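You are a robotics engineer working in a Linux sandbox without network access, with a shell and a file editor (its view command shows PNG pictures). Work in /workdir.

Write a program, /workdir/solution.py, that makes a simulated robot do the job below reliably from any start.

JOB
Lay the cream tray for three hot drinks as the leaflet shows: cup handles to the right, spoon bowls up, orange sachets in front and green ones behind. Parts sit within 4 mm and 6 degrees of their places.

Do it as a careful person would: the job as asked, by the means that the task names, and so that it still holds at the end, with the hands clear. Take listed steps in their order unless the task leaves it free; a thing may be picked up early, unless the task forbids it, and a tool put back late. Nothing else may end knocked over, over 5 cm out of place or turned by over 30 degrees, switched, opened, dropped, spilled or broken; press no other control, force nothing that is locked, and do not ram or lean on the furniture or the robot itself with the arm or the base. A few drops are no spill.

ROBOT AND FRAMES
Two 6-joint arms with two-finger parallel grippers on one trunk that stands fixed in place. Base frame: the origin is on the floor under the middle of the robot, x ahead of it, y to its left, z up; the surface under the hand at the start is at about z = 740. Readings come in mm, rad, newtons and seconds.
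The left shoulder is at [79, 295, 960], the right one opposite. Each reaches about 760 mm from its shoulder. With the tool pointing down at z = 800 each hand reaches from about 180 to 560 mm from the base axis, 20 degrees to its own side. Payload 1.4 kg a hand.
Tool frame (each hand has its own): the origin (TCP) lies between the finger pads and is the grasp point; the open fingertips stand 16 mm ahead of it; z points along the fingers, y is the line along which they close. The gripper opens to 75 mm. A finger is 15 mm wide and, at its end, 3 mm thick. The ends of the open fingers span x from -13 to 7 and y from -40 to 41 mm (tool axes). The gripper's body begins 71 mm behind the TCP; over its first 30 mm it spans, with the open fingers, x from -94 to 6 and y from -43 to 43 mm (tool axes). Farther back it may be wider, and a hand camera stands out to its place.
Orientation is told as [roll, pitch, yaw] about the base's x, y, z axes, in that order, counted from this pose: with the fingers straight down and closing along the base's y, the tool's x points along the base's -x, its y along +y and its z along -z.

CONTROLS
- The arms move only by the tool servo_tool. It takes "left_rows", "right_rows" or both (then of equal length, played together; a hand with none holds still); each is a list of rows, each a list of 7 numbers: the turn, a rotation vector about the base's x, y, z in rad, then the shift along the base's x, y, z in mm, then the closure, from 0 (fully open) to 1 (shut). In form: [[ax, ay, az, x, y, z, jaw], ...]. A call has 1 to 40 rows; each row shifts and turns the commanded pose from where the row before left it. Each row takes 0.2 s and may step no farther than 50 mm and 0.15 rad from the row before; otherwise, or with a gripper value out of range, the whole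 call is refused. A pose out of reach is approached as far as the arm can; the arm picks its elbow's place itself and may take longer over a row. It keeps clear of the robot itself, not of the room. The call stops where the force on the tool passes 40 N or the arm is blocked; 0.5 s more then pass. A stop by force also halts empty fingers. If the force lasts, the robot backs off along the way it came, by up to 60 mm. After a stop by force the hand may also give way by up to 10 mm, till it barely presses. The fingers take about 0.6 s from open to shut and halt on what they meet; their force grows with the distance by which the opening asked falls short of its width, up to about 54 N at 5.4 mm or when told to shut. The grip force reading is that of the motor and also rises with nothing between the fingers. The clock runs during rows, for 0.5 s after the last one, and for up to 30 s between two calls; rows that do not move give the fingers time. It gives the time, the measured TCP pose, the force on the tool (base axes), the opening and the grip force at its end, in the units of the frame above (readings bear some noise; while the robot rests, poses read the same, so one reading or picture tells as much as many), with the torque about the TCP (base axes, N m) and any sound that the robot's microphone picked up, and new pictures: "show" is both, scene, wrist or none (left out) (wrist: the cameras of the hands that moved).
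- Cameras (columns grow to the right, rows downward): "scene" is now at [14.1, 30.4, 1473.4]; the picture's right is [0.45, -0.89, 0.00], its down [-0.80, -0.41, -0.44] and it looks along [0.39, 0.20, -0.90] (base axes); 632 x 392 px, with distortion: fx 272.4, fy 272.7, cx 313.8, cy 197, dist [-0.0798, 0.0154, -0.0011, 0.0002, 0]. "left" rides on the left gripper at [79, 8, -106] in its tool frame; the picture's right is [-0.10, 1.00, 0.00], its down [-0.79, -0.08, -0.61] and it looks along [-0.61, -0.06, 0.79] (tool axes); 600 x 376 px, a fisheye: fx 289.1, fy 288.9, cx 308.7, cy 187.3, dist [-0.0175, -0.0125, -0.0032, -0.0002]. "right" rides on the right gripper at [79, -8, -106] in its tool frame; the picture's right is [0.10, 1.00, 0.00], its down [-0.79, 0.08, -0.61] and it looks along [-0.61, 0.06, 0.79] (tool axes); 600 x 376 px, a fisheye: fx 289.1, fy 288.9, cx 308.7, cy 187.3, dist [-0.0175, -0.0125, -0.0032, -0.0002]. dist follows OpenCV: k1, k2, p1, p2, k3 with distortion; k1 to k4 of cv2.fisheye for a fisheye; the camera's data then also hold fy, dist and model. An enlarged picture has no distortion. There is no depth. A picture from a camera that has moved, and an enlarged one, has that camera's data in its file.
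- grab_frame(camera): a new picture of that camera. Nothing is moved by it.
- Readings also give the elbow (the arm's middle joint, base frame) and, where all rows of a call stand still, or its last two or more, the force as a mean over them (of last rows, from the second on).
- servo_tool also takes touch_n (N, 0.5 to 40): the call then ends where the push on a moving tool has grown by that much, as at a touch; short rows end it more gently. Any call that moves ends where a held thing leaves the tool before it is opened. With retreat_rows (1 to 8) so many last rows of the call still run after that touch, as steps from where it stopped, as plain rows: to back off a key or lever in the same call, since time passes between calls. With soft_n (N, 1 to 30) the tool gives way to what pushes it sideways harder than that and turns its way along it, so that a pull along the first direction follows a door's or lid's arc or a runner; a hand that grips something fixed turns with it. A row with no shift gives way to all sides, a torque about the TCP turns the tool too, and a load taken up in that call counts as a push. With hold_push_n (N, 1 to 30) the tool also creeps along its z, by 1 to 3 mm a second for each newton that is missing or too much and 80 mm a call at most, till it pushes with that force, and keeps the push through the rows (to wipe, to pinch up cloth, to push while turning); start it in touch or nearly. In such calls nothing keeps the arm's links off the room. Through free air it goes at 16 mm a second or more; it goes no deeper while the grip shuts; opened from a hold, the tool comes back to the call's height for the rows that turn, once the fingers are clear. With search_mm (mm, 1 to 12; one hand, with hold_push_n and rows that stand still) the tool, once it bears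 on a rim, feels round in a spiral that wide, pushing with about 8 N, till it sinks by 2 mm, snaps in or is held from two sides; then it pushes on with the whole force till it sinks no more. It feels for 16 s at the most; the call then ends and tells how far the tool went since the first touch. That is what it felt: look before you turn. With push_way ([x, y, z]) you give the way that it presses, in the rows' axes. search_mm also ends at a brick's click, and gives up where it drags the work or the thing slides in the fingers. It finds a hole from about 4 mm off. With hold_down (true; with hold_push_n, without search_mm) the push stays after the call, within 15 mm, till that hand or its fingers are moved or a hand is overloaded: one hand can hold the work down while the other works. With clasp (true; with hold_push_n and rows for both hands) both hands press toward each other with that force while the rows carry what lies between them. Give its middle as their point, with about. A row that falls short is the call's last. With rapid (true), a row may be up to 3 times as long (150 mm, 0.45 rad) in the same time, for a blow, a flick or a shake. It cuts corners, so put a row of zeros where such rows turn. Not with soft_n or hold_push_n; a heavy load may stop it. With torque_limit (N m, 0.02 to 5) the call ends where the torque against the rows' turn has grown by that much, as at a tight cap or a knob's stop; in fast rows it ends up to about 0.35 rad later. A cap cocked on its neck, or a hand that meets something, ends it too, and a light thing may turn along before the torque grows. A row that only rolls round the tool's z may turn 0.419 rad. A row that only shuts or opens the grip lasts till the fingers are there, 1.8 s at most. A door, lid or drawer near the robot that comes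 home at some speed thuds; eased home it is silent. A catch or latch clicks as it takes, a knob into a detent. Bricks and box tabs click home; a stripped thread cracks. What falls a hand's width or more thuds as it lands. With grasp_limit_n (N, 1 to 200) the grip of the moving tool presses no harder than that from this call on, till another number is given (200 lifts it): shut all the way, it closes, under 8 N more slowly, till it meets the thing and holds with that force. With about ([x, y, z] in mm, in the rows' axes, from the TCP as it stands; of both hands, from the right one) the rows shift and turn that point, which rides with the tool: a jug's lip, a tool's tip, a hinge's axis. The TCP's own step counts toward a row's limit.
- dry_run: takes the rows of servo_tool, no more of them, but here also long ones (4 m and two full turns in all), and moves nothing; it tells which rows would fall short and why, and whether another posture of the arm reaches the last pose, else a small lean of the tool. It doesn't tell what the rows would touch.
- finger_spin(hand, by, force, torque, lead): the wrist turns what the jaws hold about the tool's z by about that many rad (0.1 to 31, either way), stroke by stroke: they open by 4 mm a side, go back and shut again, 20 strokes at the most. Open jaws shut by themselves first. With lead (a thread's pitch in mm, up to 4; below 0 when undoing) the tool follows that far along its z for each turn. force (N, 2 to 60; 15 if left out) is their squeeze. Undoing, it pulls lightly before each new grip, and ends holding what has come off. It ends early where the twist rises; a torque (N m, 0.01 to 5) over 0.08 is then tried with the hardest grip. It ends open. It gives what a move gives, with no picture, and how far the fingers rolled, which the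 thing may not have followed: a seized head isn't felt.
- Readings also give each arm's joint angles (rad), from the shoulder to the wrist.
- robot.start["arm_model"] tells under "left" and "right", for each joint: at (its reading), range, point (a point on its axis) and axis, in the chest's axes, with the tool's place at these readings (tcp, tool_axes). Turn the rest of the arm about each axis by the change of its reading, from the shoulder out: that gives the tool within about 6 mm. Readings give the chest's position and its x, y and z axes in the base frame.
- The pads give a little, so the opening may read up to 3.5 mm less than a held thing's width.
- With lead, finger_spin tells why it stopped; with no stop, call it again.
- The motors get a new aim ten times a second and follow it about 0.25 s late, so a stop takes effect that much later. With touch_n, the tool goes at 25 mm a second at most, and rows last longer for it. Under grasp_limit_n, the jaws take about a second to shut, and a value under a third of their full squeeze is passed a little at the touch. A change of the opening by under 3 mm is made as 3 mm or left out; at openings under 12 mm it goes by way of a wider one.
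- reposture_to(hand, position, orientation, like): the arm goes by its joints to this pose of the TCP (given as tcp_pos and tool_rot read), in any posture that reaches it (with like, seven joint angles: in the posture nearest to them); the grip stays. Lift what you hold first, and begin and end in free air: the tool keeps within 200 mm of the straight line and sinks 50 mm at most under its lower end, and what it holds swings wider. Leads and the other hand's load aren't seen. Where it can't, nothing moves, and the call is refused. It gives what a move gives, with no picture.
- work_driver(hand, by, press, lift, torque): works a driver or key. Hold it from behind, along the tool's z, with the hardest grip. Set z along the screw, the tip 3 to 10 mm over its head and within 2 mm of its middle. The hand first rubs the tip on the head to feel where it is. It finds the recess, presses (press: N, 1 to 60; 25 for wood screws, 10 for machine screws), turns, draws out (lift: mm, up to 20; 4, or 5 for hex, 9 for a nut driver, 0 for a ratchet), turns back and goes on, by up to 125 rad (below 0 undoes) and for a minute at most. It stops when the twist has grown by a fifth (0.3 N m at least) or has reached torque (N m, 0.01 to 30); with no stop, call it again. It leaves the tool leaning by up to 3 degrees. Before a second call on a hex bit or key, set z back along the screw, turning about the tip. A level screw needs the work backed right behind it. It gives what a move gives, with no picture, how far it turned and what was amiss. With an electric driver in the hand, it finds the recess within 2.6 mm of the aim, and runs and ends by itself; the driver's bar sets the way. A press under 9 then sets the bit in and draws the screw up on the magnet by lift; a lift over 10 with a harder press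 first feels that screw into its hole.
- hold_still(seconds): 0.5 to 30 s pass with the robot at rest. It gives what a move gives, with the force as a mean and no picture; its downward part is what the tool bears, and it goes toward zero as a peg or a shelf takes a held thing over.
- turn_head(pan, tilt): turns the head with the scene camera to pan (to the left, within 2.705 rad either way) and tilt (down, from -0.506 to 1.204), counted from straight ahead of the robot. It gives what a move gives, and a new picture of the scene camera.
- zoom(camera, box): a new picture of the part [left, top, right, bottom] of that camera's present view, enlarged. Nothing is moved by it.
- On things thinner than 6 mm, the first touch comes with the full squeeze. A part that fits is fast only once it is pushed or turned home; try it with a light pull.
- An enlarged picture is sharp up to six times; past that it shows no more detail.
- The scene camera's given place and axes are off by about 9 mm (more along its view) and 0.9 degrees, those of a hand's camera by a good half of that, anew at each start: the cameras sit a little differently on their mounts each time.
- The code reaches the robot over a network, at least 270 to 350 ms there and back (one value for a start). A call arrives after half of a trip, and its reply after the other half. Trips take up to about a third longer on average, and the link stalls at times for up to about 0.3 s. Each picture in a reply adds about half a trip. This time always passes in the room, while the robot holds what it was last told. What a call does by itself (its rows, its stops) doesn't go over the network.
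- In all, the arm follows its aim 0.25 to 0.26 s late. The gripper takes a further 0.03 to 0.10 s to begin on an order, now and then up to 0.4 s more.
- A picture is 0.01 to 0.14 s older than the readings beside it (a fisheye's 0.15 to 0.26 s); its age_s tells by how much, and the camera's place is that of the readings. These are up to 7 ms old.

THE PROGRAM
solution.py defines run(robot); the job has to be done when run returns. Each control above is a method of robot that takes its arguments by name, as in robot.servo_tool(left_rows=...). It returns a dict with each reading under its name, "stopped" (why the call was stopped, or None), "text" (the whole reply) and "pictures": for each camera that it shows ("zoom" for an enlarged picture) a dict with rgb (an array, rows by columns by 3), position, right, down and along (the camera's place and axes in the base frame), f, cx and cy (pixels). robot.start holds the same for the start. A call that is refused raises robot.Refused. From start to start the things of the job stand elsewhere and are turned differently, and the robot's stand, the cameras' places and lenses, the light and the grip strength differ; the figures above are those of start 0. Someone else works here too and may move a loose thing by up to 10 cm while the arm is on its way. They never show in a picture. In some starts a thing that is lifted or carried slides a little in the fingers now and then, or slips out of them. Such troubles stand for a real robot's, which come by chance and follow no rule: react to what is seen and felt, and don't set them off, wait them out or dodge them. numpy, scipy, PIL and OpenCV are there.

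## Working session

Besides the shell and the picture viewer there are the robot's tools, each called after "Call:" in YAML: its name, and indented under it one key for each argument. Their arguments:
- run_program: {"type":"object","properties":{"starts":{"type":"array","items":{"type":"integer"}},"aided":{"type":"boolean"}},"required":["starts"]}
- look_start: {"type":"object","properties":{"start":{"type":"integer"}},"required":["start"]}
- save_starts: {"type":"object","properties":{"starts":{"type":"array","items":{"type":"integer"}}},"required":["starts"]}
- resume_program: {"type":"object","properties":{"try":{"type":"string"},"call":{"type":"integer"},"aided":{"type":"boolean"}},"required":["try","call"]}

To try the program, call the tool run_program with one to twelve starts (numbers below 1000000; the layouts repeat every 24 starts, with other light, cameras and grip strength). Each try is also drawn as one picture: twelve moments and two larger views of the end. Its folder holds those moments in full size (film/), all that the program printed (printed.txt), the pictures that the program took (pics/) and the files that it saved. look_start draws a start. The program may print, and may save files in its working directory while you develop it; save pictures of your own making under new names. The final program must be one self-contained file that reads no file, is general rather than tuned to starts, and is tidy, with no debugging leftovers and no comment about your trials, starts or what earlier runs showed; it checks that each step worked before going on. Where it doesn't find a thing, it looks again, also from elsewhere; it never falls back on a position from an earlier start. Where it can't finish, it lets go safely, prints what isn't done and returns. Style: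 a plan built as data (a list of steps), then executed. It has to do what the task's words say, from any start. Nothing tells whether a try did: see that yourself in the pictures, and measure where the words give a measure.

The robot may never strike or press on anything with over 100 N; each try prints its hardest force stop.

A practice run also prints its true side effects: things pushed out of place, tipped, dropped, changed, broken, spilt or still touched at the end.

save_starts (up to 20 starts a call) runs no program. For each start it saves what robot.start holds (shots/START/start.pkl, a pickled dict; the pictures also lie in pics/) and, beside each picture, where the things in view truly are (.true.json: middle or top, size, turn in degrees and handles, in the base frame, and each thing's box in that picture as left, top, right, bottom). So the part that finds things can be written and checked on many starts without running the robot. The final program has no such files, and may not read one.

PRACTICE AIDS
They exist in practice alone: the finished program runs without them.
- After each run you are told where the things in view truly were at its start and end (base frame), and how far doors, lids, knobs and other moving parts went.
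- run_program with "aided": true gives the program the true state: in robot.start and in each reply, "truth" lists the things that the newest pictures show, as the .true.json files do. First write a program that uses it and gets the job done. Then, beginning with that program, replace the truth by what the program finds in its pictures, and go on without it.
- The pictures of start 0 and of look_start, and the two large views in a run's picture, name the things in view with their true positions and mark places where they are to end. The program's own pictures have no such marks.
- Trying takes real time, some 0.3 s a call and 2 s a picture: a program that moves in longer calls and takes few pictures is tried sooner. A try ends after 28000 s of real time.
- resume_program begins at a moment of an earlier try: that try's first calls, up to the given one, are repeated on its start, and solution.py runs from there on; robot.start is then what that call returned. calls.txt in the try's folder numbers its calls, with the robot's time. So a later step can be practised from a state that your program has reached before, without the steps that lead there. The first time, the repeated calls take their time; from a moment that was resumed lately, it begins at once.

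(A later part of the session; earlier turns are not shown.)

```bash
cd /workdir; cat src/h_run.py; cat dev/build.sh dev/r_a.py dev/tail.py
```

```text
# ------------------------------------------------------------------ the job

@dataclass(eq=False)
class Step:
    """Bring a thing of this name to a pose in the frame of its support."""
    name: str
    support: str
    pose: np.ndarray
    rim: float
    lift: float = 35.0
    period: float = 0.0


def make_plan():
    def on_tray(xy):
        return shift(*xy, TRAY.FLOOR)
    slots, drinks = slot_places(*TRAY.RACK), ("blue", "green", "red")
    rows = ("orange", "orange", "purple", "purple", "green", "green")
    return [*(Step(rows[i] + " sachet", "tray", on_tray(slots[i]), 33.4, 92, 360) for i in (5, 3, 1, 4, 2, 0)),
            Step("holder", "tray", on_tray(TRAY.HOLDER_RING), 6.2, period=120),
            *(Step("spoon", "holder", tube @ shift(z=HOLDER.FLOOR), HOLDER.TUBE_TOP - HOLDER.FLOOR, HOLDER.wall, 360) for tube in HOLDER.TUBES),
            *(Step(colour + " jar", "tray", on_tray(ring), 6.1) for colour, ring in TRAY.JAR_RINGS.items()),
            *(Step(colour + " lid", colour + " jar", shift(z=JAR.HEIGHT - LID.SEAT), LID.SEAT) for colour in TRAY.JAR_RINGS),
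            *(Step(colour + " saucer", "tray", on_tray(TRAY.SAUCER_RINGS[colour]), 2.1) for colour in drinks),
            *(Step(colour + " cup", colour + " saucer", upright(0, 0, SAUCER.WELL, -90), 2.7, 40, 360) for colour in drinks[::-1])]


INVENTORY = [("box", FULL_BOX, WHITE), ("stand", STAND, ANY),
             *((f"{colour} {kind}", shape, COLOURS[colour]) for kind, shape in (("cup", CUP), ("saucer", SAUCER))
               for colour in ("red", "green", "blue")),
             ("holder", HOLDER, BLACK),
             *((f"{colour} {kind}", shape, COLOURS[colour]) for kind, shape in (("jar", JAR), ("lid", LID))
               for colour in ("yellow", "white"))]


FINE, ALLOWED = (3.0, 4.5), (3.8, 5.7)        # mm and degrees: what is aimed at, and what will do in the end
MOST_MOVES = 9


class Job:
    """Works through a plan, always at the first step that the table does not show to be done."""

    def __init__(self, robot, plan):
        self.plan, self.arms = plan, [Arm(robot, "left"), Arm(robot, "right")]
        self.world = World(robot, self.arms)
        self.hands, self.moves, self.placings = Hands(self.world), Counter(), Counter()
        self.troubles = (Trouble, robot.Refused, ValueError)

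    def named(self, name):
        return [thing for thing in self.world.things if thing.name == name and not thing.lost]

    def survey(self):
        """Find everything with the head's camera, calibrate the hands, and look with them for what is still missing."""
        world = self.world
        for arm in self.arms:
            arm.swing([PARKED[arm.name]])
        world.find_tray()
        views = world.overview()
        for entry in INVENTORY:
            world.search(world.expect(*entry), views)
            self.unpack()
        world.search(world.expect("leaflet", LEAFLET, ANY), [world.zoom(apply(world.tray.pose, [250, 0, 110]), 400)],
                     world.tray.pose[:2, 3] + [[120, -100], [300, 100]])
        for arm in self.arms:
            self.hands.calibrate(arm)

    def unpack(self):
        """Add the sachets and the spoons once the box and the stand are found."""
        for box in self.named("box"):
            if box.shape is FULL_BOX:
                self.world.find_sachets(box)
        for stand in self.named("stand"):
            if not any(thing.shape is SPOON for thing in self.world.things):
                self.world.find_spoons(stand)

    def review(self):
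        """Check that everything is where it is believed to be, and look for whatever is not."""
        world, views = self.world, self.world.overview()
        things = sorted((thing for thing in world.things if thing.shape is not LEAFLET), key=lambda thing: thing.level)
        for thing in things:
            if thing.lost or thing in [arm.held for arm in self.arms]:
                continue
            agreement = world.agreement(views, thing)
            if agreement < BORNE_OUT:
                agreement = world.agreement([world.close_up(thing)], thing)
            if agreement < BORNE_OUT:
                note("MOVED", thing.name, agreement)
                before = thing.local, thing.covariance, thing.support
                thing.lose()
                if not self.find(thing, views, max(BORNE_OUT, agreement + 0.2)) and agreement > 0.35:
                    thing.local, thing.covariance, thing.support = before
        for thing in things:
            if thing.lost and not thing.support and not self.find(thing, views):
                self.hands.look_about(thing)
        self.unpack()

    def find(self, thing, views, least=BORNE_OUT):
        world, spot = self.world, thing.last[:2, 3]
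        places = [place for place in self.nests(thing) if norm(place.poses()[0][:2, 3] - spot) < 80]
        near = np.clip(spot + [[-140], [140]], *WORK_AREA)
        found = (world.search_at(thing, places, least + 0.08) or world.search(thing, views, near, least)
                 or world.search(thing, views, WORK_AREA, least))
        note("FOUND", thing.name, found, thing.pose[:3, 3], tilt_of(thing.pose), thing.last[:3, 3])
        return found

    def place(self, step):
        """The step's place, or None if its support is not known."""
        for support in self.named(step.support):
            twist = yaw_of(self.world.tray.pose) - yaw_of(support.pose)
            squared = turn(Z, twist - wrap(twist, support.shape.period) if support.shape.period else twist)
            return Place(support, squared @ step.pose, step.rim, step.lift, step.period)
        return None

    def nests(self, thing):
        """The free places in which a thing of this shape can stand."""
        tray, kind = self.world.tray, thing.name.split()[-1]
        places = [self.place(step) for step in self.plan if step.name.endswith(kind)]
        if thing.shape is SACHET:
            places += [Place(box, shift(x, y, BOX.FLOOR), 33.8, SACHET.lift, 360)
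                       for box in self.named("box") for x, y in slot_places(0, 0)]
        elif thing.shape is SPOON:
            places = [replace(place, period=30) for place in places if place]
            places += [Place(stand, shift(x, 0, STAND.FLOOR), 41.5, SPOON.lift, 30)
                       for stand in self.named("stand") for x in STAND.HOLES]
        elif thing.shape is CUP:
            places = [replace(place, period=45) for place in places if place]
        elif thing.shape.tips:
            places += [Place(tray, shift(*ring, TRAY.FLOOR), 2.1) for ring in TRAY.SAUCER_RINGS.values()]
        others = [other for other in self.world.things if other.shape.tips and other is not thing]
        return [place for place in places if place and all(
            other is place.support or norm(other.pose[:3, 3] - place.poses()[0][:3, 3]) > 15 for other in others)]

    def occupant(self, step):
        place = self.place(step)
        return next((thing for thing in self.named(step.name) if place and place.holds(thing)), None)

    def is_done(self, step, tolerance=None):
        thing = self.occupant(step)
        tolerance = tolerance or (FINE if self.placings[step] < 2 else ALLOWED)
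        return thing is not None and np.all(np.less(self.place(step).error(thing), tolerance))

    def next_step(self):
        """The first step that is not done; one that is only not exact is passed over when it has had its moves."""
        for step in self.plan:
            if not self.is_done(step) and not (self.moves[step] >= MOST_MOVES and self.occupant(step)):
                return step
        return None

    def next_move(self, step):
        place, taken = self.place(step), [self.occupant(other) for other in self.plan]
        things = [self.occupant(step)] if self.occupant(step) else [t for t in self.named(step.name) if t not in taken]
        if not place or not things:
            raise Trouble(f"the {step.name if place else step.support} cannot be found")
        moves = []
        for thing in things:
            stations = [nest for nest in self.nests(thing) if not nest.holds(thing)]
            if thing.shape is SPOON:
                stations = [replace(place, period=30)]
            moves.append(self.hands.planner.route(thing, place, stations))
        move = min(moves)
        if not np.isfinite(move.cost):
            raise Trouble(f"there is no way to bring the {step.name} to its place")
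        note("route", move.thing.name, round(move.cost, 1), move.arm.name, move.goal is place, move.passed)
        move.final = move.goal is place
        return move

    def carry_out(self, step):
        hands, move = self.hands, self.next_move(step)
        thing = move.thing
        origin = next((nest for nest in self.nests(thing) if nest.holds(thing)), None) or Place(
            self.world.tray, inverse(self.world.tray.pose) @ thing.pose, 0.0, thing.lift, 360)
        try:
            hands.pick(move.arm, thing, move.grasp)
            arm = hands.hand_over(move.arm, move.goal) if move.passed else move.arm
            hands.put(arm, move.goal)
            self.placings[step] += move.final
            if move.final and not self.is_done(step):
                hands.planner.shun(move)
        except self.troubles as trouble:
            note("TROUBLE", trouble)
            hands.planner.shun(move)
            self.recover(thing, move.goal, origin)
        for arm in self.arms:
            hands.park(arm)

    def recover(self, thing, goal, origin):
        """Get the hands clear. If one still holds the thing, look about, and put it at its goal or else anywhere safe."""
        def attempt(action, *arguments):
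            try:
                action(*arguments)
            except self.troubles as trouble:
                note("TROUBLE again", trouble)

        def get_clear():
            for arm in sorted(self.arms, key=lambda arm: bool(arm.held)):
                attempt(self.hands.withdraw, arm, thing.shape)
            for arm in self.arms:
                attempt(self.hands.park, arm)
            return next((arm for arm in self.arms if arm.held), None)
        arm = get_clear()
        if arm:
            attempt(self.review)
        for place, anyhow in ((goal, False), (origin, False), *((nest, True) for nest in [origin, *self.nests(thing)])):
            if arm and not place.support.lost:
                attempt(self.hands.put, arm, place, anyhow)
                arm = get_clear()
        if arm:
            raise Trouble(f"the {thing.name} cannot be put down")

    def work(self):
        self.survey()
        inspected = False
        while True:
            self.review()
            step = self.next_step()
            if step is None and inspected:
                return
            inspected = step is None
            if inspected:
                for thing in filter(None, map(self.occupant, self.plan)):
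                    self.world.measure(thing)
                continue
            self.moves[step] += 1
            note("=====", step.name, self.moves[step])
            if self.moves[step] > MOST_MOVES:
                raise Trouble(f"the {step.name} does not get to its place")
            self.carry_out(step)


def run(robot):
    job = Job(robot, make_plan())
    note("job", job)
    try:
        job.work()
    except job.troubles as trouble:
        note("TROUBLE final", trouble)
        print("Stopped:", trouble)
    for step in job.plan:
        if not (job.world.tray and job.is_done(step, (4.0, 6.0))):
            print("Not done:", step.name, "on the", step.support)
    note("end", job)
#!/bin/bash
# build.sh runfile 'python prelude'
cd /workdir; (cat src/*.py dev/tail.py; echo "$2"; cat dev/$1) > solution.py; python3 -m py_compile solution.py && python3 -m pyflakes solution.py 2>/dev/null | grep -v redefinition | head

real_run = run
def run(robot):
    global make_plan
    DEV["log"] = open("log.txt", "w", buffering=1)
    if "ONLY" in globals():
        full = make_plan(); make_plan = lambda: [s for s in full if any(w in s.name for w in ONLY)]
    try:
        real_run(Spy(robot))
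    except Exception:
        traceback.print_exc(file=DEV["log"]); print("CRASH", traceback.format_exc()[-400:])
    print("; ".join(DEV["out"]), "calls", DEV["calls"], "clock", DEV["clock"])


import pickle, time, traceback, sys
np.set_printoptions(precision=1, suppress=True, linewidth=200, floatmode="fixed")
REC, DEV = [], dict(log=sys.stdout, truth={}, calls=0, clock=0, doubts=[], out=[], job=None)
def say(*w): print(*[round(x, 2) if isinstance(x, float) else x for x in w], file=DEV["log"])
def fmt(v): return " ".join("%.1f" % x for x in v)
def short(t): return t.name[0] + t.name.split()[-1][:3]
def true_local(thing):
    """true pose of the thing's box centre in the true tray frame: x y z yaw tilt"""
    T = DEV["truth"].get("list") or []
    tr = [x for x in T if "tray" in x["name"]]
    if not tr or not DEV["job"]: return ""
    F = inverse(upright(*tr[0]["centre"][:2], 749, tr[0]["yaw"] + 90)); mine = apply(inverse(DEV["job"].world.tray.pose), thing.middle)
    c = [x for x in T if thing.name in x["name"]]
    if not c: return ""
    x = min(c, key=lambda x: norm(apply(F, x["centre"]) - mine))
    return "TRUE " + fmt([*apply(F, x["centre"]), x["yaw"] - tr[0]["yaw"], x["tilt"]])
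def believed(thing):
    T = inverse(DEV["job"].world.tray.pose) @ thing.pose
    return "mine " + fmt([*apply(T, thing.shape.middle), yaw_of(T), tilt_of(T)])
def note(*words):
    k = words[0]
    if k == "doubt":
        DEV["doubts"].append(words[1:]); return
    if DEV["doubts"]:
        say("doubts", *[f"{n[0]}{n.split()[-1][:3]} {q:.2f}/{s:.0f}" for n, q, s in DEV["doubts"] if q < 0.62]); DEV["doubts"].clear()
    if k == "look":
        _, arm, fit, things, n = words
        say(f"L{len(REC)+1:03d}{'!'*(n-1)} c{DEV['calls']} cam[{fmt(fit.x[:6])}]", *[f"{short(t)} {fit.support(t):.2f}/{fit.seen(t):.0f} [{fmt(d)}]" for t, d in zip(things, fit.x[6:].reshape(-1, 6))],
            *[f"tray {fit.support(t):.2f}/{fit.seen(t):.0f}" for t in fit.tally if t.name == "tray"])
    elif k == "job": DEV["job"] = words[1]
    elif k == "end": dump(words[1], "end")
    elif k == "measure":
        _, t, fit = words; say("measure", t.name, f"{fit.support(t):.2f}/{fit.seen(t):.0f} [{fmt(fit.x[6:])}]", believed(t), true_local(t))
    elif k == "placed":
        _, place, t = words; e = place.error(t); say("placed", t.name, "%.1f/%.1f" % e, believed(t), true_local(t)); DEV["out"].append("%s %.1f/%.1f" % (short(t), *e))
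    elif k == "  lower":
        s = words[-1].support
        say(*words[:-1], *([believed(s), true_local(s)] if s.shape is HOLDER else []))
    elif k == "=====":
        if len(REC) and not DEV.get("surveyed"): DEV["surveyed"] = 1; dump(DEV["job"], "survey")
        say(*words, "call", DEV["calls"], "clock", DEV["clock"], "cpu", round(time.process_time()))
    elif k.startswith("TROUBLE"):
        tb = traceback.extract_tb(words[1].__traceback__)
        say(k, repr(words[1]), "call", DEV["calls"], *[f"{f.name}:{f.lineno}" for f in tb]); DEV["out"].append(f"<{words[1]}>")
    elif k not in ("sighting", "purple", "green", "orange") or DEV.get("surveyed"):
        say(*words)
        if k in ("MOVED", "FOUND"): DEV["out"].append(f"<{k} {words[1]} {words[2] if k == 'FOUND' else ''}>")
def record(world, view, extra, loose, poses):
    old = [t.local for t in loose]
    for t, T in sorted(zip(loose, poses), key=lambda e: e[0].level): t.pose = T
    ims = []
    for v in [view, *extra]:
        im = np.ascontiguousarray((255 * (v.rgb[..., ::-1] / 255) ** .75).astype(np.uint8))
        im = cv2.resize(im, None, fx=1.5, fy=1.5, interpolation=cv2.INTER_CUBIC)
        for t in loose:
            e = world.outline(v, t)
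            if len(e) == 0: continue
            uv, n = edge_pixels(v, e.moved(t.pose)); gap, st = find_edges(v, uv, n, e.kind, 1.5)
            for u, g, k in zip(uv, gap, st):
                cv2.circle(im, tuple(np.round(((u + .5) * 1.5 - .5) * 16).astype(int)), 16, (255, 0, 255) if abs(g) < 1 and k > .02 else (0, 255, 255), -1, cv2.LINE_AA, 4)
        ims.append(im)
    for t, T in zip(loose, old): t.local = T
    REC.append(0)
    for k, im in enumerate(ims): cv2.imwrite(f"look{len(REC):03d}{'abcd'[k]}.jpg", im, [cv2.IMWRITE_JPEG_QUALITY, 88])
def dump(job, name):
    W = job.world
    if W.scene is None: return
    pickle.dump(dict(things=[(t.name, type(t.shape).__name__, t.colour, t.pose, t.covariance) for t in W.things], scene=W.scene.pose, whites={(k.name if k else None): v for k, v in W.whites.items()},
                     supports=[W.things.index(t.support) if t.support else None for t in W.things],
                     arms=[(a.errors, a.covariance, a.q) for a in W.arms]), open(name + ".pkl", "wb"))
class Spy:
    def __init__(self, robot): self.robot, self.start, self.Refused = robot, robot.start, robot.Refused
    def __getattr__(self, name):
        def call(**k):
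            DEV["calls"] += 1
            r = getattr(self.robot, name)(**k)
            if r.get("truth") and any("tray" in x["name"] for x in r["truth"]): DEV["truth"]["list"] = r["truth"]
            DEV["clock"] = r.get("clock", DEV["clock"])
            extra = [l for l in r.get("text", "").splitlines() if any(w in l.lower() for w in ("sound", "heard", "thud", "click"))]
            if extra: say("  SOUND", DEV["calls"], *extra)
            return r
        return call
```

```bash
cd /workdir; cat src/e_world.py
```

```text
# ------------------------------------------------------------------ what the robot knows of its table

WORK_AREA = np.array([[180.0, -580.0], [820.0, 880.0]])
ROBOT_PLATE = block(0, 0, 172, 432, 800, 863)
HEAD_POSES = ((0.3, 1.0), (0.1, 0.9), (0.6, 0.9))      # pan and tilt
NOWHERE = shift(z=-3000)
HEAD_CAMERA_SPREAD = (9, 9, 12, 1, 1, 1)
STEADY = (1e-3,) * 6
FOUND, FOUND_LEVEL = (10, 10, 4, 8, 8, 8), (8, 8, 0.3, 0.1, 0.1, 5)
TRAY_DRIFT = (0.5, 0.5, 1e-3, 1e-3, 1e-3, 0.15)
SEEN_FROM_AFAR = (2.5, 2.5, 2.0, 1.0, 1.0, 2.0)
SLIDING = np.array([1, 0, 1, 0, 1, 0])      # the ways in which a thing can slide between the fingers
SEEN_WELL, BORNE_OUT = 25, 0.5
CREAM = np.array([1.0, 0.98, 0.88])


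def spread(deviations):
    return np.diag(np.square(deviations, dtype=float))


def shaded(points, eye, spheres):
    """Which of the points lie behind one of the spheres; those round the eye itself do not count."""
    ranges = np.linalg.norm(points - eye, axis=1, keepdims=True)
    centres, radii = spheres[:, :3] - eye, spheres[:, 3]
    distances = np.linalg.norm(centres, axis=1)
    ahead = (points - eye) / ranges @ centres.T
    crossed = (distances ** 2 - ahead ** 2 < radii ** 2) & (ahead > 0) & (ahead < ranges + radii)
    return crossed[:, distances > radii + 15].any(1)


@dataclass(eq=False)
class Thing:
    """A thing whose pose is kept in the frame of its support, so that it moves along with that."""
    name: str
    shape: Shape
    colour: int = ANY
    local: np.ndarray = None
    covariance: np.ndarray = None
    support: "Thing" = None
    last: np.ndarray = None     # its pose when it was lost

    @property
    def lost(self):
        return self.pose[2, 3] < 0

    @property
    def lift(self):
        """How far it has to be lifted to be clear of all that stands round it."""
        return max(self.shape.lift, self.support.shape.wall if self.support else 0)

    @property
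    def frame(self):
        return self.support.pose if self.support else np.eye(4)

    @property
    def pose(self):
        return self.frame @ self.local

    @pose.setter
    def pose(self, T):
        self.local = inverse(self.frame) @ T

    @property
    def level(self):
        return self.support.level + 1 if self.support else 0

    @property
    def solids(self):
        return [solid.moved(self.pose) for solid in self.shape.solids]

    @property
    def middle(self):
        return apply(self.pose, self.shape.middle)

    def put(self, T, deviations, support=None):
        self.support, self.covariance = support, spread(deviations)
        self.pose = T

    def lose(self):
        self.last = self.pose
        self.put(NOWHERE, FOUND)

    def seen(self, T, covariance, doubt=STEADY):
        """Take in a fitted pose."""
        self.pose, self.covariance = T, covariance + spread(self.shape.drift) + spread(doubt)
        if not self.shape.flat and tilt_of(T) < 3.0:
            self.pose = upright(*self.middle - self.shape.middle, yaw_of(T))
            keep = np.array([1, 1, 1, 0.3, 0.3, 1])
            self.covariance = self.covariance * np.outer(keep, keep)


class World:
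    """The things on the table, placed in the frame of the head camera, and the ways to look at them."""

    def __init__(self, robot, arms):
        self.robot, self.arms, self.things = robot, arms, []
        self.scene = self.tray = None
        self.whites = {}

    def other(self, arm):
        return self.arms[arm is self.arms[0]]

    def load(self, thing):
        """The thing, if there is one, and all that stands on it."""
        return [thing, *(other for other in self.things if other.support is thing)] if thing else []

    def solids(self, but=()):
        return [ROBOT_PLATE] + [solid for thing in self.things if thing not in but for solid in thing.solids]

    def hidden(self, view, points, thing=None):
        """Which of the points lie behind another thing or behind the robot."""
        eye = view.pose[:3, 3]
        hidden = np.zeros(len(points), bool)
        for solid in self.solids(but=[thing]):
            hidden |= solid.hides(points, eye, 0.3)
        for arm in self.arms:
            own = arm is view.arm
            hidden |= shaded(points, eye, arm.spheres(view.pose @ inverse(arm.mount) if own else None) + [0, 0, 0, 2 - own])
        return hidden

    def outline(self, view, thing):
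        edges = thing.shape.edges(apply(inverse(thing.pose), view.pose[:3, 3]), thing.colour)
        edges = edges[view.shows(view.pixels(apply(thing.pose, edges.at)))]
        return edges[~self.hidden(view, apply(thing.pose, edges.at), thing)]

    def fit(self, views, things, reaches, landmarks=(), camera=spread(STEADY), start=None):
        """Fit the first view's camera, with this covariance, and the things to the pictures; landmarks stay put.

        A thing in the hand that took the first view moves with the camera, and within the fingers.
        """
        eye, origin, arm = views[0], views[0].pose, views[0].arm
        poses, frames = [thing.pose for thing in things], [inverse(thing.frame) for thing in things]

        def assume(x):
            eye.pose = nudged(origin, x[:6])
            for thing, T, frame, delta in zip(things, poses, frames, x[6:].reshape(-1, 6)):
                if arm and thing is arm.held:
                    thing.local = eye.pose @ inverse(arm.mount) @ nudged(np.eye(4), delta) @ arm.first_grip
                else:
                    thing.local = frame @ nudged(T, delta)
        prior = block_diag(camera, *[thing.covariance for thing in things])
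        start = None if start is None else np.pad(start, (0, len(prior) - len(start)))
        return fit_edges(list(product(views, [*things, *landmarks])), self.outline, assume, prior, reaches, start)

    def balance(self, view):
        """Learn from the tray's cream floor how white looks to this camera."""
        points = apply(self.tray.pose, [(x, y, TRAY.FLOOR) for x in range(-105, 20, 15) for y in range(-180, 181, 15)])
        points = points[view.shows(view.pixels(points)) & ~self.hidden(view, points, self.tray)]
        if len(points) > 20:
            self.whites[view.arm] = np.median(view.sample(view.pixels(points)), axis=0) / CREAM

    def colours(self, view, pixels):
        return view.sample(pixels) / self.whites.get(view.arm, 200.0)

    def colour_seen(self, view, thing):
        """How much of what lies just within the thing's outline has its colour."""
        edges = self.outline(view, thing)
        edges = edges[edges.kind == thing.colour].moved(thing.pose)
        if thing.colour == ANY or len(edges) < 5:
            return 1.0
        uv, normal = edge_pixels(view, edges)
        scale = view.focal[0] / norm(thing.middle - view.pose[:3, 3])
        return colour_share(self.colours(view, uv - normal * max(1.8 * scale, 1.5)), thing.colour)

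    def zoom(self, point, radius):
        """An enlarged picture of the head camera round a point."""
        scene = self.scene
        middle = scene.pixels(point)
        half = min(radius / norm(point - scene.pose[:3, 3]) * scene.focal[0], scene.height / 2)
        middle = np.clip(middle, half, np.array([scene.width, scene.height]) - half)
        box = [float(v) for v in (*middle - half, *middle + half)]
        return View(self.robot.zoom(camera="scene", box=box)["pictures"]["zoom"], scene.pose)

    def close_up(self, thing):
        return self.zoom(thing.middle, max(1.15 * thing.shape.radius, 165))

    def overview(self):
        return [self.zoom(np.array([400.0, y, MAT]), 440) for y in (480, -150)]

    def open_ground(self, view, thing):
        """A picture that is 1 where nothing that is known stands in the way."""
        v, u = np.mgrid[:view.height:6, :view.width:6]
        rays = view.rays(np.c_[u.ravel(), v.ravel()]) @ view.pose[:3, :3].T
        points = view.pose[:3, 3] + rays * (MAT + 22 - view.pose[2, 3]) / np.minimum(rays[:, 2:], -0.05)
        free = ~self.hidden(view, points, thing).reshape(v.shape)
        return cv2.resize(free.astype(np.float32), (view.width, view.height))

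    def sightings(self, view, thing, area, rests):
        """Poses within the area at which the thing's outline would suit the picture, with their merits."""
        shape, ground, found = thing.shape, self.open_ground(view, thing), []
        distance = norm(view.pose[:3, 3] - [*np.mean(area, axis=0), MAT])
        step, cell = 4.0, 4.0 * np.clip(distance // 16, 12, 50)
        axis = np.arange(-cell / 2 - step, cell / 2 + step + 0.1, step)
        shifts = np.stack(np.meshgrid(axis, axis, [0]), -1).reshape(-1, 3)
        blur = round(float(np.clip(2.0 * view.focal[0] / distance, 1.2, 3.0)), 1)
        for x, y in product(*[np.arange(low + cell / 2, high + cell / 2, cell) for low, high in area.T]):
            if view.shows(view.pixels(shifts[::7] + [x, y, MAT])).mean() < 0.2:
                continue
            for rest in rests:
                T = shift(x, y, MAT) @ rest
                edges = shape.body(apply(inverse(T), view.pose[:3, 3]), thing.colour).thinned(shape.samples).moved(T)
                if not len(edges):
                    continue
                uv = view.pixels(edges.at[:, None] + shifts)
                shown = view.sample(uv, ground) * view.shows(uv)
                normal = edge_pixels(view, edges)[1]
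                merit = edge_merit(view, uv, normal, edges.kind, blur)
                merit = edges.weight @ (merit * shown) / np.maximum(edges.weight @ shown, 0.65 * edges.weight.sum())
                peaks = np.flatnonzero((maximum_filter(merit.reshape(len(axis), -1), 5).ravel() == merit) & (merit > 0.05))
                coloured = edges.kind == thing.colour
                if thing.colour != ANY and coloured.any() and len(peaks):
                    within = (uv[:, peaks] - 2 * blur * normal[:, None])[coloured].swapaxes(0, 1)
                    merit[peaks] *= 0.2 + np.minimum(colour_share(self.colours(view, within), thing.colour), 0.6)
                found += [(merit[i], view, pose(shifts[i]) @ T) for i in peaks]
        return found

    def face(self, view, thing):
        """Turn a round thing so that its handle or its tubes suit the picture."""
        trials = []
        for yaw in np.arange(0, thing.shape.period, 4.0):
            T = thing.pose @ turn(Z, yaw)
            marks = thing.shape.marks(apply(inverse(T), view.pose[:3, 3]), thing.colour)
            if marks is None:
                return
            if len(marks):
                uv, normal = edge_pixels(view, marks.moved(T))
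                merit = edge_merit(view, uv[:, None], normal, marks.kind, 1.2)[:, 0] * view.shows(uv)
                trials.append((merit.sum() / (len(marks) + 10), yaw))
        if trials:
            thing.pose = thing.pose @ turn(Z, max(trials)[1])

    def quality(self, view, thing, fit):
        return fit.support(thing) * min(1, fit.seen(thing) / SEEN_WELL, 2.5 * self.colour_seen(view, thing))

    def pin_down(self, view, thing):
        """Fit a thing whose pose is known only roughly, from several beginnings. Returns how good the best fit is."""
        rough, best = thing.pose, (0.0, thing.pose, thing.covariance)
        doubt = spread(FOUND if thing.shape.tips else FOUND_LEVEL)
        beginnings = [(0, 0, 0, 0, 0), (4, 0, 0, 0, 0), (-4, 0, 0, 0, 0), (0, 4, 0, 0, 0), (0, -4, 0, 0, 0)]
        if thing.shape.tips:
            beginnings += [(0, 0, 0, 11, 0), (0, 0, 0, -11, 0), (0, 0, 0, 0, 11), (0, 0, 0, 0, -11)]
        for delta in beginnings:
            thing.pose, thing.covariance = rough, doubt
            start = nudged(pose(thing.middle), [*delta, 0]) @ inverse(pose(thing.middle)) @ rough
            self.fit([view], [thing], WIDE[:3], start=np.r_[np.zeros(6), difference(start, rough)])
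            self.face(view, thing)
            fit = self.fit([view], [thing], WIDE[1:])
            merit = self.quality(view, thing, fit)
            if merit > best[0]:
                best = merit, thing.pose, fit.covariance[6:, 6:]
            if merit > 0.85:
                break
        thing.pose, thing.covariance = best[1:]
        return best[0]

    def candidates(self, thing, views, area, rests):
        """The few likeliest poses of the thing, each with the view that shows it."""
        thing.pose = NOWHERE
        others, chosen = self.solids(but=[thing]), []
        found = sorted((s for view in views for s in self.sightings(view, thing, area, rests)), key=lambda s: -s[0])
        for merit, view, T in found:
            core = apply(T, thing.shape.middle)
            if len(chosen) == 4 or merit < 0.6 * found[0][0] and chosen:
                break
            if all(solid.distance(core) > 0 for solid in others) and all(norm(core - c) > 25 for c, _, _ in chosen):
                chosen.append((core, view, T))
        return [candidate[1:] for candidate in chosen]

    def search(self, thing, views, area=WORK_AREA, least=BORNE_OUT):
        """Look for a lost thing all over the area. Returns whether it was found with at least this quality."""
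        best = least, NOWHERE, thing.covariance
        for view, T in (c for rests in thing.shape.rests for c in self.candidates(thing, views, area, rests)):
            thing.pose = T
            quality = self.pin_down(view if view.arm else self.close_up(thing), thing)
            note("sighting", thing.name, T[:3, 3], 0, round(quality, 2))
            best = max(best, (quality, thing.pose, thing.covariance), key=lambda b: b[0])
            if quality > 0.7:
                break
        thing.pose = best[1]
        if not thing.lost:
            thing.seen(best[1], best[2], SEEN_FROM_AFAR if thing.shape.tips else np.multiply(SEEN_FROM_AFAR, [1, 1, 1, .1, .1, .3]))
        return not thing.lost

    def search_at(self, thing, places, least):
        """Look for a lost thing at these places. Returns whether it was found with at least this quality."""
        best = least, NOWHERE, None
        for place in places:
            T = min(place.poses(), key=lambda T: norm(difference(T, thing.last)[3:]))
            thing.put(T, (3, 3, 0.5, 3, 3, 8), place.support)
            view = self.close_up(thing)
            self.face(view, thing)
            quality = self.quality(view, thing, self.fit([view], [thing], WIDE))
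            note("  sought at", thing.name, T[:3, 3], quality)
            best = max(best, (quality, thing.pose, place.support), key=lambda b: b[0])
        thing.put(best[1], SEEN_FROM_AFAR, best[2])
        return not thing.lost

    def agreement(self, views, thing):
        """How well the head's pictures bear out the pose that the thing is believed to have; 1 if they do not show it."""
        view, before = max(views, key=lambda view: len(self.outline(view, thing))), (thing.local, thing.covariance)
        thing.covariance = spread((2, 2, 1, 1, 1, 2) if thing.shape.tips else (1, 1, 0.3, 0.1, 0.1, 0.3))
        fit = self.fit([view], [thing], NEAR)
        quality = self.quality(view, thing, fit)
        thing.local, thing.covariance = before
        note("doubt", thing.name, quality, fit.seen(thing))
        return quality if fit.seen(thing) >= SEEN_WELL else 1.0

    def measure(self, thing):
        """Fit a thing that stands on another to a close picture of the head camera."""
        view, before = self.zoom(thing.middle, 125), (thing.local, thing.covariance)
        thing.covariance = spread((2, 2, 0.3, 0.7, 0.7, 3))
        fit = self.fit([view], [thing], WIDE[1:])
        note("measure", thing, fit)
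        if fit.seen(thing) >= SEEN_WELL and fit.support(thing) > BORNE_OUT:
            thing.seen(thing.pose, fit.covariance[6:, 6:])
        else:
            thing.local, thing.covariance = before

    def find_tray(self):
        """Find the tray, and by it the true pose of the head camera."""
        tray = Thing("tray", TRAY)
        for pan, tilt in HEAD_POSES:
            self.scene = View(self.robot.turn_head(pan=pan, tilt=tilt)["pictures"]["scene"])
            views = self.overview()
            for _, T in (c for rests in TRAY.rests for c in self.candidates(tray, views, WORK_AREA, rests)):
                tray.put(T, (30, 30, 0.1, 0.02, 0.02, 4))
                view = self.close_up(tray)
                fit = self.fit([view], [tray], VERY_WIDE + WIDE, camera=spread(HEAD_CAMERA_SPREAD))
                if fit.support(tray) > 0.6:
                    self.scene.pose, self.tray = view.pose, tray
                    tray.covariance = spread(TRAY_DRIFT)
                    self.things.append(tray)
                    self.balance(view)
                    return
        raise Trouble("the tray is not in view")

    def expect(self, name, shape, colour):
        """A thing that is yet to be found."""
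        self.things.append(Thing(name, shape, colour, self.tray.pose))
        self.things[-1].lose()
        return self.things[-1]

    def add(self, name, shape, support, local):
        thing = Thing(name, shape, ANY, local, spread((1.5, 1.5, 0.2, 0.5, 1.5, 1.5)), support)
        self.things.append(thing)
        return thing

    def find_sachets(self, box):
        """Read the colour that stands in each slot of the supply box."""
        box.shape = BOX
        sachets = [self.add("sachet", SACHET, box, shift(x, y, BOX.FLOOR)) for x, y in slot_places(0, 0)]
        view = self.close_up(box)
        band = np.array([(-3, y, z) for y in np.linspace(-25, 25, 11) for z in (72, 75, 78)])
        for sachet in sachets:
            seen = self.colours(view, view.pixels(apply(sachet.pose, band)))
            colour = max(("orange", "purple", "green"), key=lambda name: colour_share(seen, COLOURS[name]))
            sachet.name, sachet.colour = colour + " sachet", COLOURS[colour]
            note(colour, colour_share(seen, sachet.colour))
        self.fit([view], [box, *sachets], WIDE[1:])

    def find_spoons(self, stand):
        spoons = [self.add("spoon", SPOON, stand, shift(x, 0, STAND.FLOOR)) for x in STAND.HOLES]
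        self.fit([self.close_up(stand)], [stand, *spoons], WIDE[1:])

    def hand_view(self, arm):
        picture = arm.play_rows([], show="wrist")["pictures"][arm.name]
        return View(picture, arm.tool @ arm.mount, arm)

    def look_at_fingers(self, view):
        """Learn how the camera sits on the hand. Returns whether the picture shows that."""
        arm = view.arm
        fingers, mount = Thing("fingers", Fingers(arm.width), local=np.eye(4)), arm.mount
        edges, fits = fingers.shape.body(None, ANY), []

        def assume(x):
            view.pose = nudged(mount, x)
        for depth in (0, 6, -6, 12, -12, 18, -18, 24, -24):
            start = np.r_[depth * mount[:3, 2], 0, 0, 0]
            assume(start)
            start[:3] -= 0.42 * mount[:3, :2] @ best_shift(view, edges, 36)
            fits.append(fit_edges([(view, fingers)], lambda *_: edges, assume, arm.covariance[MOUNT, MOUNT], WIDE, start))
            if fits[-1].support(fingers) > 0.85:
                break
        fit = max(fits, key=lambda fit: fit.support(fingers))
        note("fingers", fit.x, len(fits), fit.support(fingers))
        if fit.support(fingers) > 0.7:
            arm.learn(np.eye(len(arm.errors))[MOUNT], fit.x, fit.covariance)
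        view.pose = arm.tool @ arm.mount
        return fit.support(fingers) > 0.7

    def look(self, arm, things=(), helpers=(), extra=(), view=None):
        """Fit the hand, these things and what it holds to a picture of its camera and any of the head's.

        Helpers are fitted too but need not show. Returns the things that the pictures do not bear out; unless there
        are none, nothing is learnt.
        """
        view, tray = view or self.hand_view(arm), self.tray
        things = [*things, *([arm.held] if arm.held else [])]
        loose = [*things, *helpers, tray]
        camera, jacobian = arm.camera_belief()
        doubt = jacobian @ arm.covariance @ jacobian.T
        before, attempts = [(thing.local, thing.covariance) for thing in loose], []
        for boldly in (False, True):
            view.pose, start = camera, np.zeros(6 + 6 * len(loose))
            tray.covariance = spread(TRAY_DRIFT if extra else STEADY)
            if arm.held:
                arm.held.covariance = spread(arm.held.shape.play)
                start[6 * len(things):6 * len(things) + 6] = difference(arm.grip @ inverse(arm.first_grip), np.eye(4))
            if boldly:
                self.guess_shifts([view, *extra], things, start)
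            fit = self.fit([view, *extra], loose, VERY_WIDE if boldly else WIDE, camera=doubt, start=start)
            supports = {thing: fit.support(thing) for thing in (*things, tray) if fit.seen(thing) >= (200 if thing is tray else 10)}
            known = list(supports.values()) or [0]
            attempts.append((np.mean(known) - 0.05 * boldly, fit, supports, view.pose, [thing.pose for thing in loose]))
            for thing, state in zip(loose, before):
                thing.local, thing.covariance = state
            if min(known) > 0.65:
                break
        _, fit, supports, view.pose, poses = max(attempts, key=lambda attempt: attempt[0])
        note("look", arm, fit, things, len(attempts))
        record(self, view, extra, loose, poses)
        missed = [thing for thing, support in supports.items() if support < 0.42]
        if missed:
            return missed
        for i, (thing, T) in sorted(enumerate(zip(loose, poses), 1), key=lambda entry: entry[1][0].level):
            part = slice(6 * i, 6 * i + 6)
            if thing is arm.held:
                arm.grip = arm.mount @ inverse(view.pose) @ T
                if extra or norm(fit.x[part] / thing.shape.play) > 3:
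                    arm.first_grip = nudged(np.eye(4), fit.x[part] * (SLIDING if thing.shape.flat else 1)) @ arm.first_grip
            elif thing in supports or fit.support(thing) > BORNE_OUT:
                thing.seen(T, fit.covariance[part, part])
        arm.learn(jacobian, fit.x[:6], fit.covariance[:6, :6])
        return []

    def guess_shifts(self, views, things, start):
        """Where a fit from the believed poses fails, begin it from the best shift of each outline in the pictures."""
        arm = views[0].arm
        for i, thing in enumerate([self.tray, *things]):
            view, edges = max(((view, self.outline(view, thing)) for view in views[:None if i else 1]), key=lambda v: len(v[1]))
            if len(edges) < (10 if i else 80) or thing.support in things:
                continue
            edges = edges.moved(thing.pose)
            middle = view.pixels(edges.at).mean(0)
            seen, expected = view.rays([middle + best_shift(view, edges, 22 if i else 40), middle]) @ view.pose[:3, :3].T
            distance = norm(edges.at.mean(0) - view.pose[:3, 3])
            if i == 0:
                start[3:6] = np.cross(seen, expected) / DEG
            elif thing is arm.held:
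                start[6 * i:6 * i + 3] += distance * (seen - expected) @ arm.tool[:3, :3] * SLIDING[:3]
                thing.covariance = spread(thing.shape.play * (1 + 3 * SLIDING if thing.shape.flat else np.full(6, 3)))
            else:
                start[6 * i:6 * i + 3] = distance * (rotvec_matrix(start[3:6] * DEG * (view is views[0])) @ seen - expected)
                thing.covariance = thing.covariance + spread((6, 6, 2, 3, 3, 4) if thing.shape.tips else (6, 6, 0, 0, 0, 2))
```

```bash
cd /workdir; cat src/g_skills.py
```

```text
# ------------------------------------------------------------------ taking and leaving things

VIEWPOINTS = (((0, 0), 0, 0), ((0, 0), 10, -60), ((0, -40), 0, 60), ((0, 60), 25, 30), ((20, -60), 25, -20), ((0, 0), 35, 60))
LOOKOUTS = list(product((300, 520), (-380, -130, 160, 420, 680)))


class Hands:
    """The skills. Each checks its own outcome and raises Trouble if that is not as planned."""

    def __init__(self, world):
        self.world, self.planner = world, Planner(world)

    def travel(self, arm, q, margin=ROOMY):
        arm.swing(self.planner.way(arm, q, margin))

    def park(self, arm):
        """Take an empty hand out of the head camera's way."""
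        if not arm.parked and not arm.held:
            self.travel(arm, PARKED[arm.name])

    def view_from_above(self, arm, point, lean, roll, margin=ROOMY):
        """Take the hand to where its camera sees the point, and return the picture; None if there is no such place."""
        heading = np.arctan2(point[1] - 300 * arm.side, point[0] - 60) / DEG
        tool = turn(Z, heading) @ turn(Y, -lean) @ turn(Z, roll) @ DOWN
        camera = tool @ arm.mount
        sight = camera[:3, :3] @ [0, -np.sin(15 * DEG), np.cos(15 * DEG)]
        tools = np.array([pose(point - distance * sight - camera[:3, 3] + up * Z) @ tool
                          for distance in (300, 340, 380) for up in (0, 40)])
        tools = tools[np.isfinite(strain(arm.angles(tools))) & (self.planner.gauge(arm, ROOMY + 25)(tools) >= ROOMY)]
        if len(tools):
            self.travel(arm, arm.angles(tools[0]), margin)
            return self.world.hand_view(arm)
        return None

    def calibrate(self, arm):
        """Look at the tray from several postures, to learn where the hand truly is."""
        looks = 0
        for (x, y), lean, roll in VIEWPOINTS:
            point = apply(self.world.tray.pose, (x, y + 45 * (arm.side - 1), 0))
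            view = self.view_from_above(arm, point, lean, roll, ROOMY + 25 * (looks < 2))
            if view and self.world.look_at_fingers(view) and not self.world.look(arm, view=view):
                self.world.balance(view)
                looks += 1
        self.park(arm)
        if looks < 2:
            raise Trouble(f"the {arm.name} hand does not see the tray")

    def look_about(self, thing):
        """Look for a lost thing with the hands' cameras, nearest to where it was first."""
        for spot in sorted(LOOKOUTS, key=lambda spot: norm(spot - thing.last[:2, 3])):
            arm = self.world.arms[int(spot[1] < 0)]
            if thing.lost and not arm.held:
                self.park(self.world.other(arm))
                view = self.view_from_above(arm, np.array([*spot, MAT]), 5, 0, ROOMY + 25)
                if view:
                    self.world.search(thing, [view], np.add(spot, [[-150, -190], [150, 190]]))
        for arm in self.world.arms:
            self.park(arm)

    def watch(self, arm, things=(), near=None, both=False, strict=True):
        """Look with the hand's camera, or with the head's too; what stands near a point helps to place the hand."""
        world = self.world
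        near = things[0].middle if near is None else near
        others = [t for t in world.things if t not in (*things, arm.held, world.tray) and t.shape is not LEAFLET]
        helpers = sorted((t for t in others if norm(t.middle - near) < 170), key=lambda t: norm(t.middle - near))[:5]
        missed = world.look(arm, things, helpers, [world.zoom(near, 165)] if both else [])
        if missed and strict:
            raise Trouble(f"the {missed[0].name} is not where it should be")

    def approach(self, arm, thing, grasp, style=0, both=False):
        """Bring the open fingers round the thing, looking on the way."""
        shape = thing.shape

        def target(distance):
            return backed_off(shape, lifted(shape, thing.pose @ grasp, thing.pose[:3, 3], 0, style), distance, style)
        things = [thing, *([thing.support] if thing.support not in (None, self.world.tray) else [])]
        arm.open_to(shape.gap)
        self.travel(arm, arm.angles(target(shape.depth + HOVER)))
        self.watch(arm, things, both=True)
        arm.step(target(shape.depth + 14))
        self.watch(arm, things, both=both)
        note("  approach", arm.miss(target(shape.depth + 14)))
        arm.creep(target, shape.depth + 14, shape.depth + 3, 6)
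        arm.settle(target(shape.depth + 3), within=1.5)
        arm.creep(target, shape.depth + 3, 0, 7)
        self.watch(arm, things)
        arm.settle(target(0), within=0.9)
        note("  at", arm.miss(target(0)), arm.force)

    def take(self, arm, thing, grasp):
        """Shut the fingers; they turn and centre the thing between them."""
        arm.squeeze(thing.shape.squeeze)
        note("  width", arm.width)
        if not max(thing.shape.width - 4.5, 0.4) < arm.width < thing.shape.width + 4:
            raise Trouble(f"the {arm.name} hand did not get the {thing.name}")
        slip = difference(inverse(arm.tool) @ thing.pose @ grasp, np.eye(4)) * SLIDING
        thing.put(thing.pose, thing.shape.play)
        arm.held, arm.held_width = thing, arm.width
        arm.grip = arm.first_grip = nudged(np.eye(4), slip) @ inverse(grasp)
        arm.update()

    def pick(self, arm, thing, grasp):
        costs = self.planner.taking(arm, thing, grasp[None])[..., 0]
        style, chosen = np.unravel_index(costs.argmin(), costs.shape)
        shape, twist, lift = thing.shape, turn(Z, thing.shape.twists[chosen]), thing.lift
        self.approach(arm, thing, twist @ grasp, style)
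        thing.pose = lifted(shape, thing.pose @ twist, thing.pose[:3, 3], 0, style)
        self.take(arm, thing, grasp)
        foot = thing.pose[:3, 3]
        start, clear = leaned(arm.tool, foot, -shape.leans[style][1][0]), min(lift, 55 if shape.slim else 40)
        for low, high, stride in ((0, clear, 10), (clear, lift, 26))[:1 + (clear < lift)]:
            arm.creep(lambda height: lifted(shape, start, foot, height, style), low, high, stride, arm.grip[:3, 3])
        self.watch(arm, near=thing.middle)

    def hand_over(self, giver, place):
        """Pass the held thing to the other hand, which is returned."""
        thing, taker = giver.held, self.world.other(giver)
        onward = self.planner.leaving(taker, thing, place, thing.shape.grasps).min((0, 1))
        cost, chosen, meeting = self.planner.meeting(giver, inverse(giver.grip), taker, thing, onward)
        note("  meeting", cost)
        if not np.isfinite(cost):
            raise Trouble(f"the hands cannot pass the {thing.name}")
        grasp = thing.shape.grasps[chosen]
        self.travel(giver, giver.angles(meeting @ inverse(giver.grip)))
        self.watch(giver, near=thing.middle, both=True)
        thing.put(thing.pose, (2, 2, 2, 1, 1, 1))
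        giver.held = None
        try:
            self.approach(taker, thing, grasp, both=True)
            self.take(taker, thing, grasp)
        finally:
            giver.held = thing
        self.release(giver, thing.shape.depth)
        self.watch(taker, near=thing.middle, both=True)
        self.park(giver)
        return taker

    def put(self, arm, place, anyhow=False):
        """Set the held thing down at the place; `anyhow`, also if it cannot be seen or does not go in."""
        thing, foot = arm.held, arm.grip[:3, 3]
        costs = self.planner.leaving(arm, thing, place, inverse(arm.grip)[None])[..., 0]
        note("  put cost", costs.min(), costs.min(1))
        if not np.isfinite(costs.min()):
            raise Trouble(f"the {thing.name} cannot be put down with this grip")
        style, chosen = np.unravel_index(costs.argmin(), costs.shape)
        high, low, edge, end = place.rim + 16, place.rim + 7, place.rim + 2.5, thing.shape.drop

        def target(height):
            seat = place.poses()[chosen]
            return lifted(thing.shape, seat @ inverse(arm.grip), seat[:3, 3], height, style)

        def miss(height):
            return arm.miss(target(height), arm.grip[:3, 3])

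        def watch(height, things=(), both=True):
            self.watch(arm, things, thing.middle, both, not anyhow)
            note("  lower", height, miss(height), arm.force, place)

        def line_up():
            arm.step(target(high + 4))
            arm.step(target(high))
            arm.creep(target, high, low, 5, foot)
            watch(low)
            if norm(miss(low)[3:]) > 2.0:
                arm.step(target(low))
            arm.creep(target, low, edge, 3, foot)
            arm.settle(target(edge), foot)
            note("  at rim", miss(edge))

        def descend():
            marks = np.linspace(edge, end + 2.5, int((place.rim - end) / 6) + 2)
            for upper, lower in zip(marks, marks[1:]):
                arm.creep(target, upper, lower, 6, foot, (0.4, 0.4, 0.3))
                if miss(lower)[2] < (-4 if arm.force[2] > 5 else -12):
                    return
            if not end:
                if place.rim > 20:
                    arm.settle(target(2.5), foot)
                arm.creep(target, 2.5, -2.0, 6, foot, (0.4, 0.4, 0))
        self.travel(arm, arm.angles(target(place.lift)))
        watch(place.lift, [place.support] * (place.support is not self.world.tray))
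        for last in (False, False, True):
            line_up()
            descend()
            watch(end, both=False)
            down = -miss(end)[2] < max(2.2, (place.rim - end) / 3)
            true = end or norm(miss(0)[:2]) < 2.2 and (thing.shape.flat or place.error(thing)[1] < 3.2)
            if down and (true or last) or anyhow and last:
                break
            arm.creep(target, end - miss(end)[2], high, 12, foot)
        else:
            raise Trouble(f"the {thing.name} does not go down into its place")
        self.release(arm, thing.shape.depth - end, style)
        place.receive(thing)
        self.watch(arm, [thing], both=True)
        place.seat(thing)
        note("placed", place, thing)

    def release(self, arm, depth, style=0):
        """Open the fingers, which lie this deep along the thing, and back them off: straight, if the arm reaches."""
        shape, start = arm.held.shape, raised(arm.tool, arm.held.shape.rise)
        arm.held = None
        arm.open_to(shape.gap, shape.rise)
        straight = [distance for distance in depth + np.arange(4, HOVER + 1, 4)
                    if strain(arm.angles(backed_off(shape, start, distance))) < 5]
        arm.creep(lambda distance: backed_off(shape, start, distance, 0 if straight else style), 0,
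                  max(straight, default=depth + HOVER), 9)
        note("  released", max(straight, default=0) - depth)

    def withdraw(self, arm, shape):
        """Get the hand, with what it holds, out of a tight spot."""
        arm.play_rows([])
        if arm.parked:
            return
        if not arm.held and arm.width < shape.gap - 2:
            arm.open_to(shape.gap)
        start, distances, options = arm.tool, np.arange(0, 111, 5.0), []

        def target(distance, style):
            if arm.held:
                return lifted(shape, start, apply(start, arm.grip[:3, 3]), distance, style)
            return backed_off(shape, start, distance, style)
        for style in range(len(shape.leans[:2])):
            tools = np.array([target(distance, style) for distance in distances])
            gaps = self.planner.gauge(arm)(tools)
            usable = np.isfinite(strain(arm.angles(tools))) & (gaps > min(gaps[0], 0) - 6 - 20 * bool(arm.held))
            merits = np.minimum(gaps, 15) - np.abs(distances - 50) / 20 - style
            options += [(merits[i], distances[i], style) for i in range(len(distances)) if usable[1:i + 1].all()]
        _, distance, style = max(options)
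        arm.creep(lambda d: target(d, style), 0, distance, 10, gain=(0.3, 0.3, 0))
```

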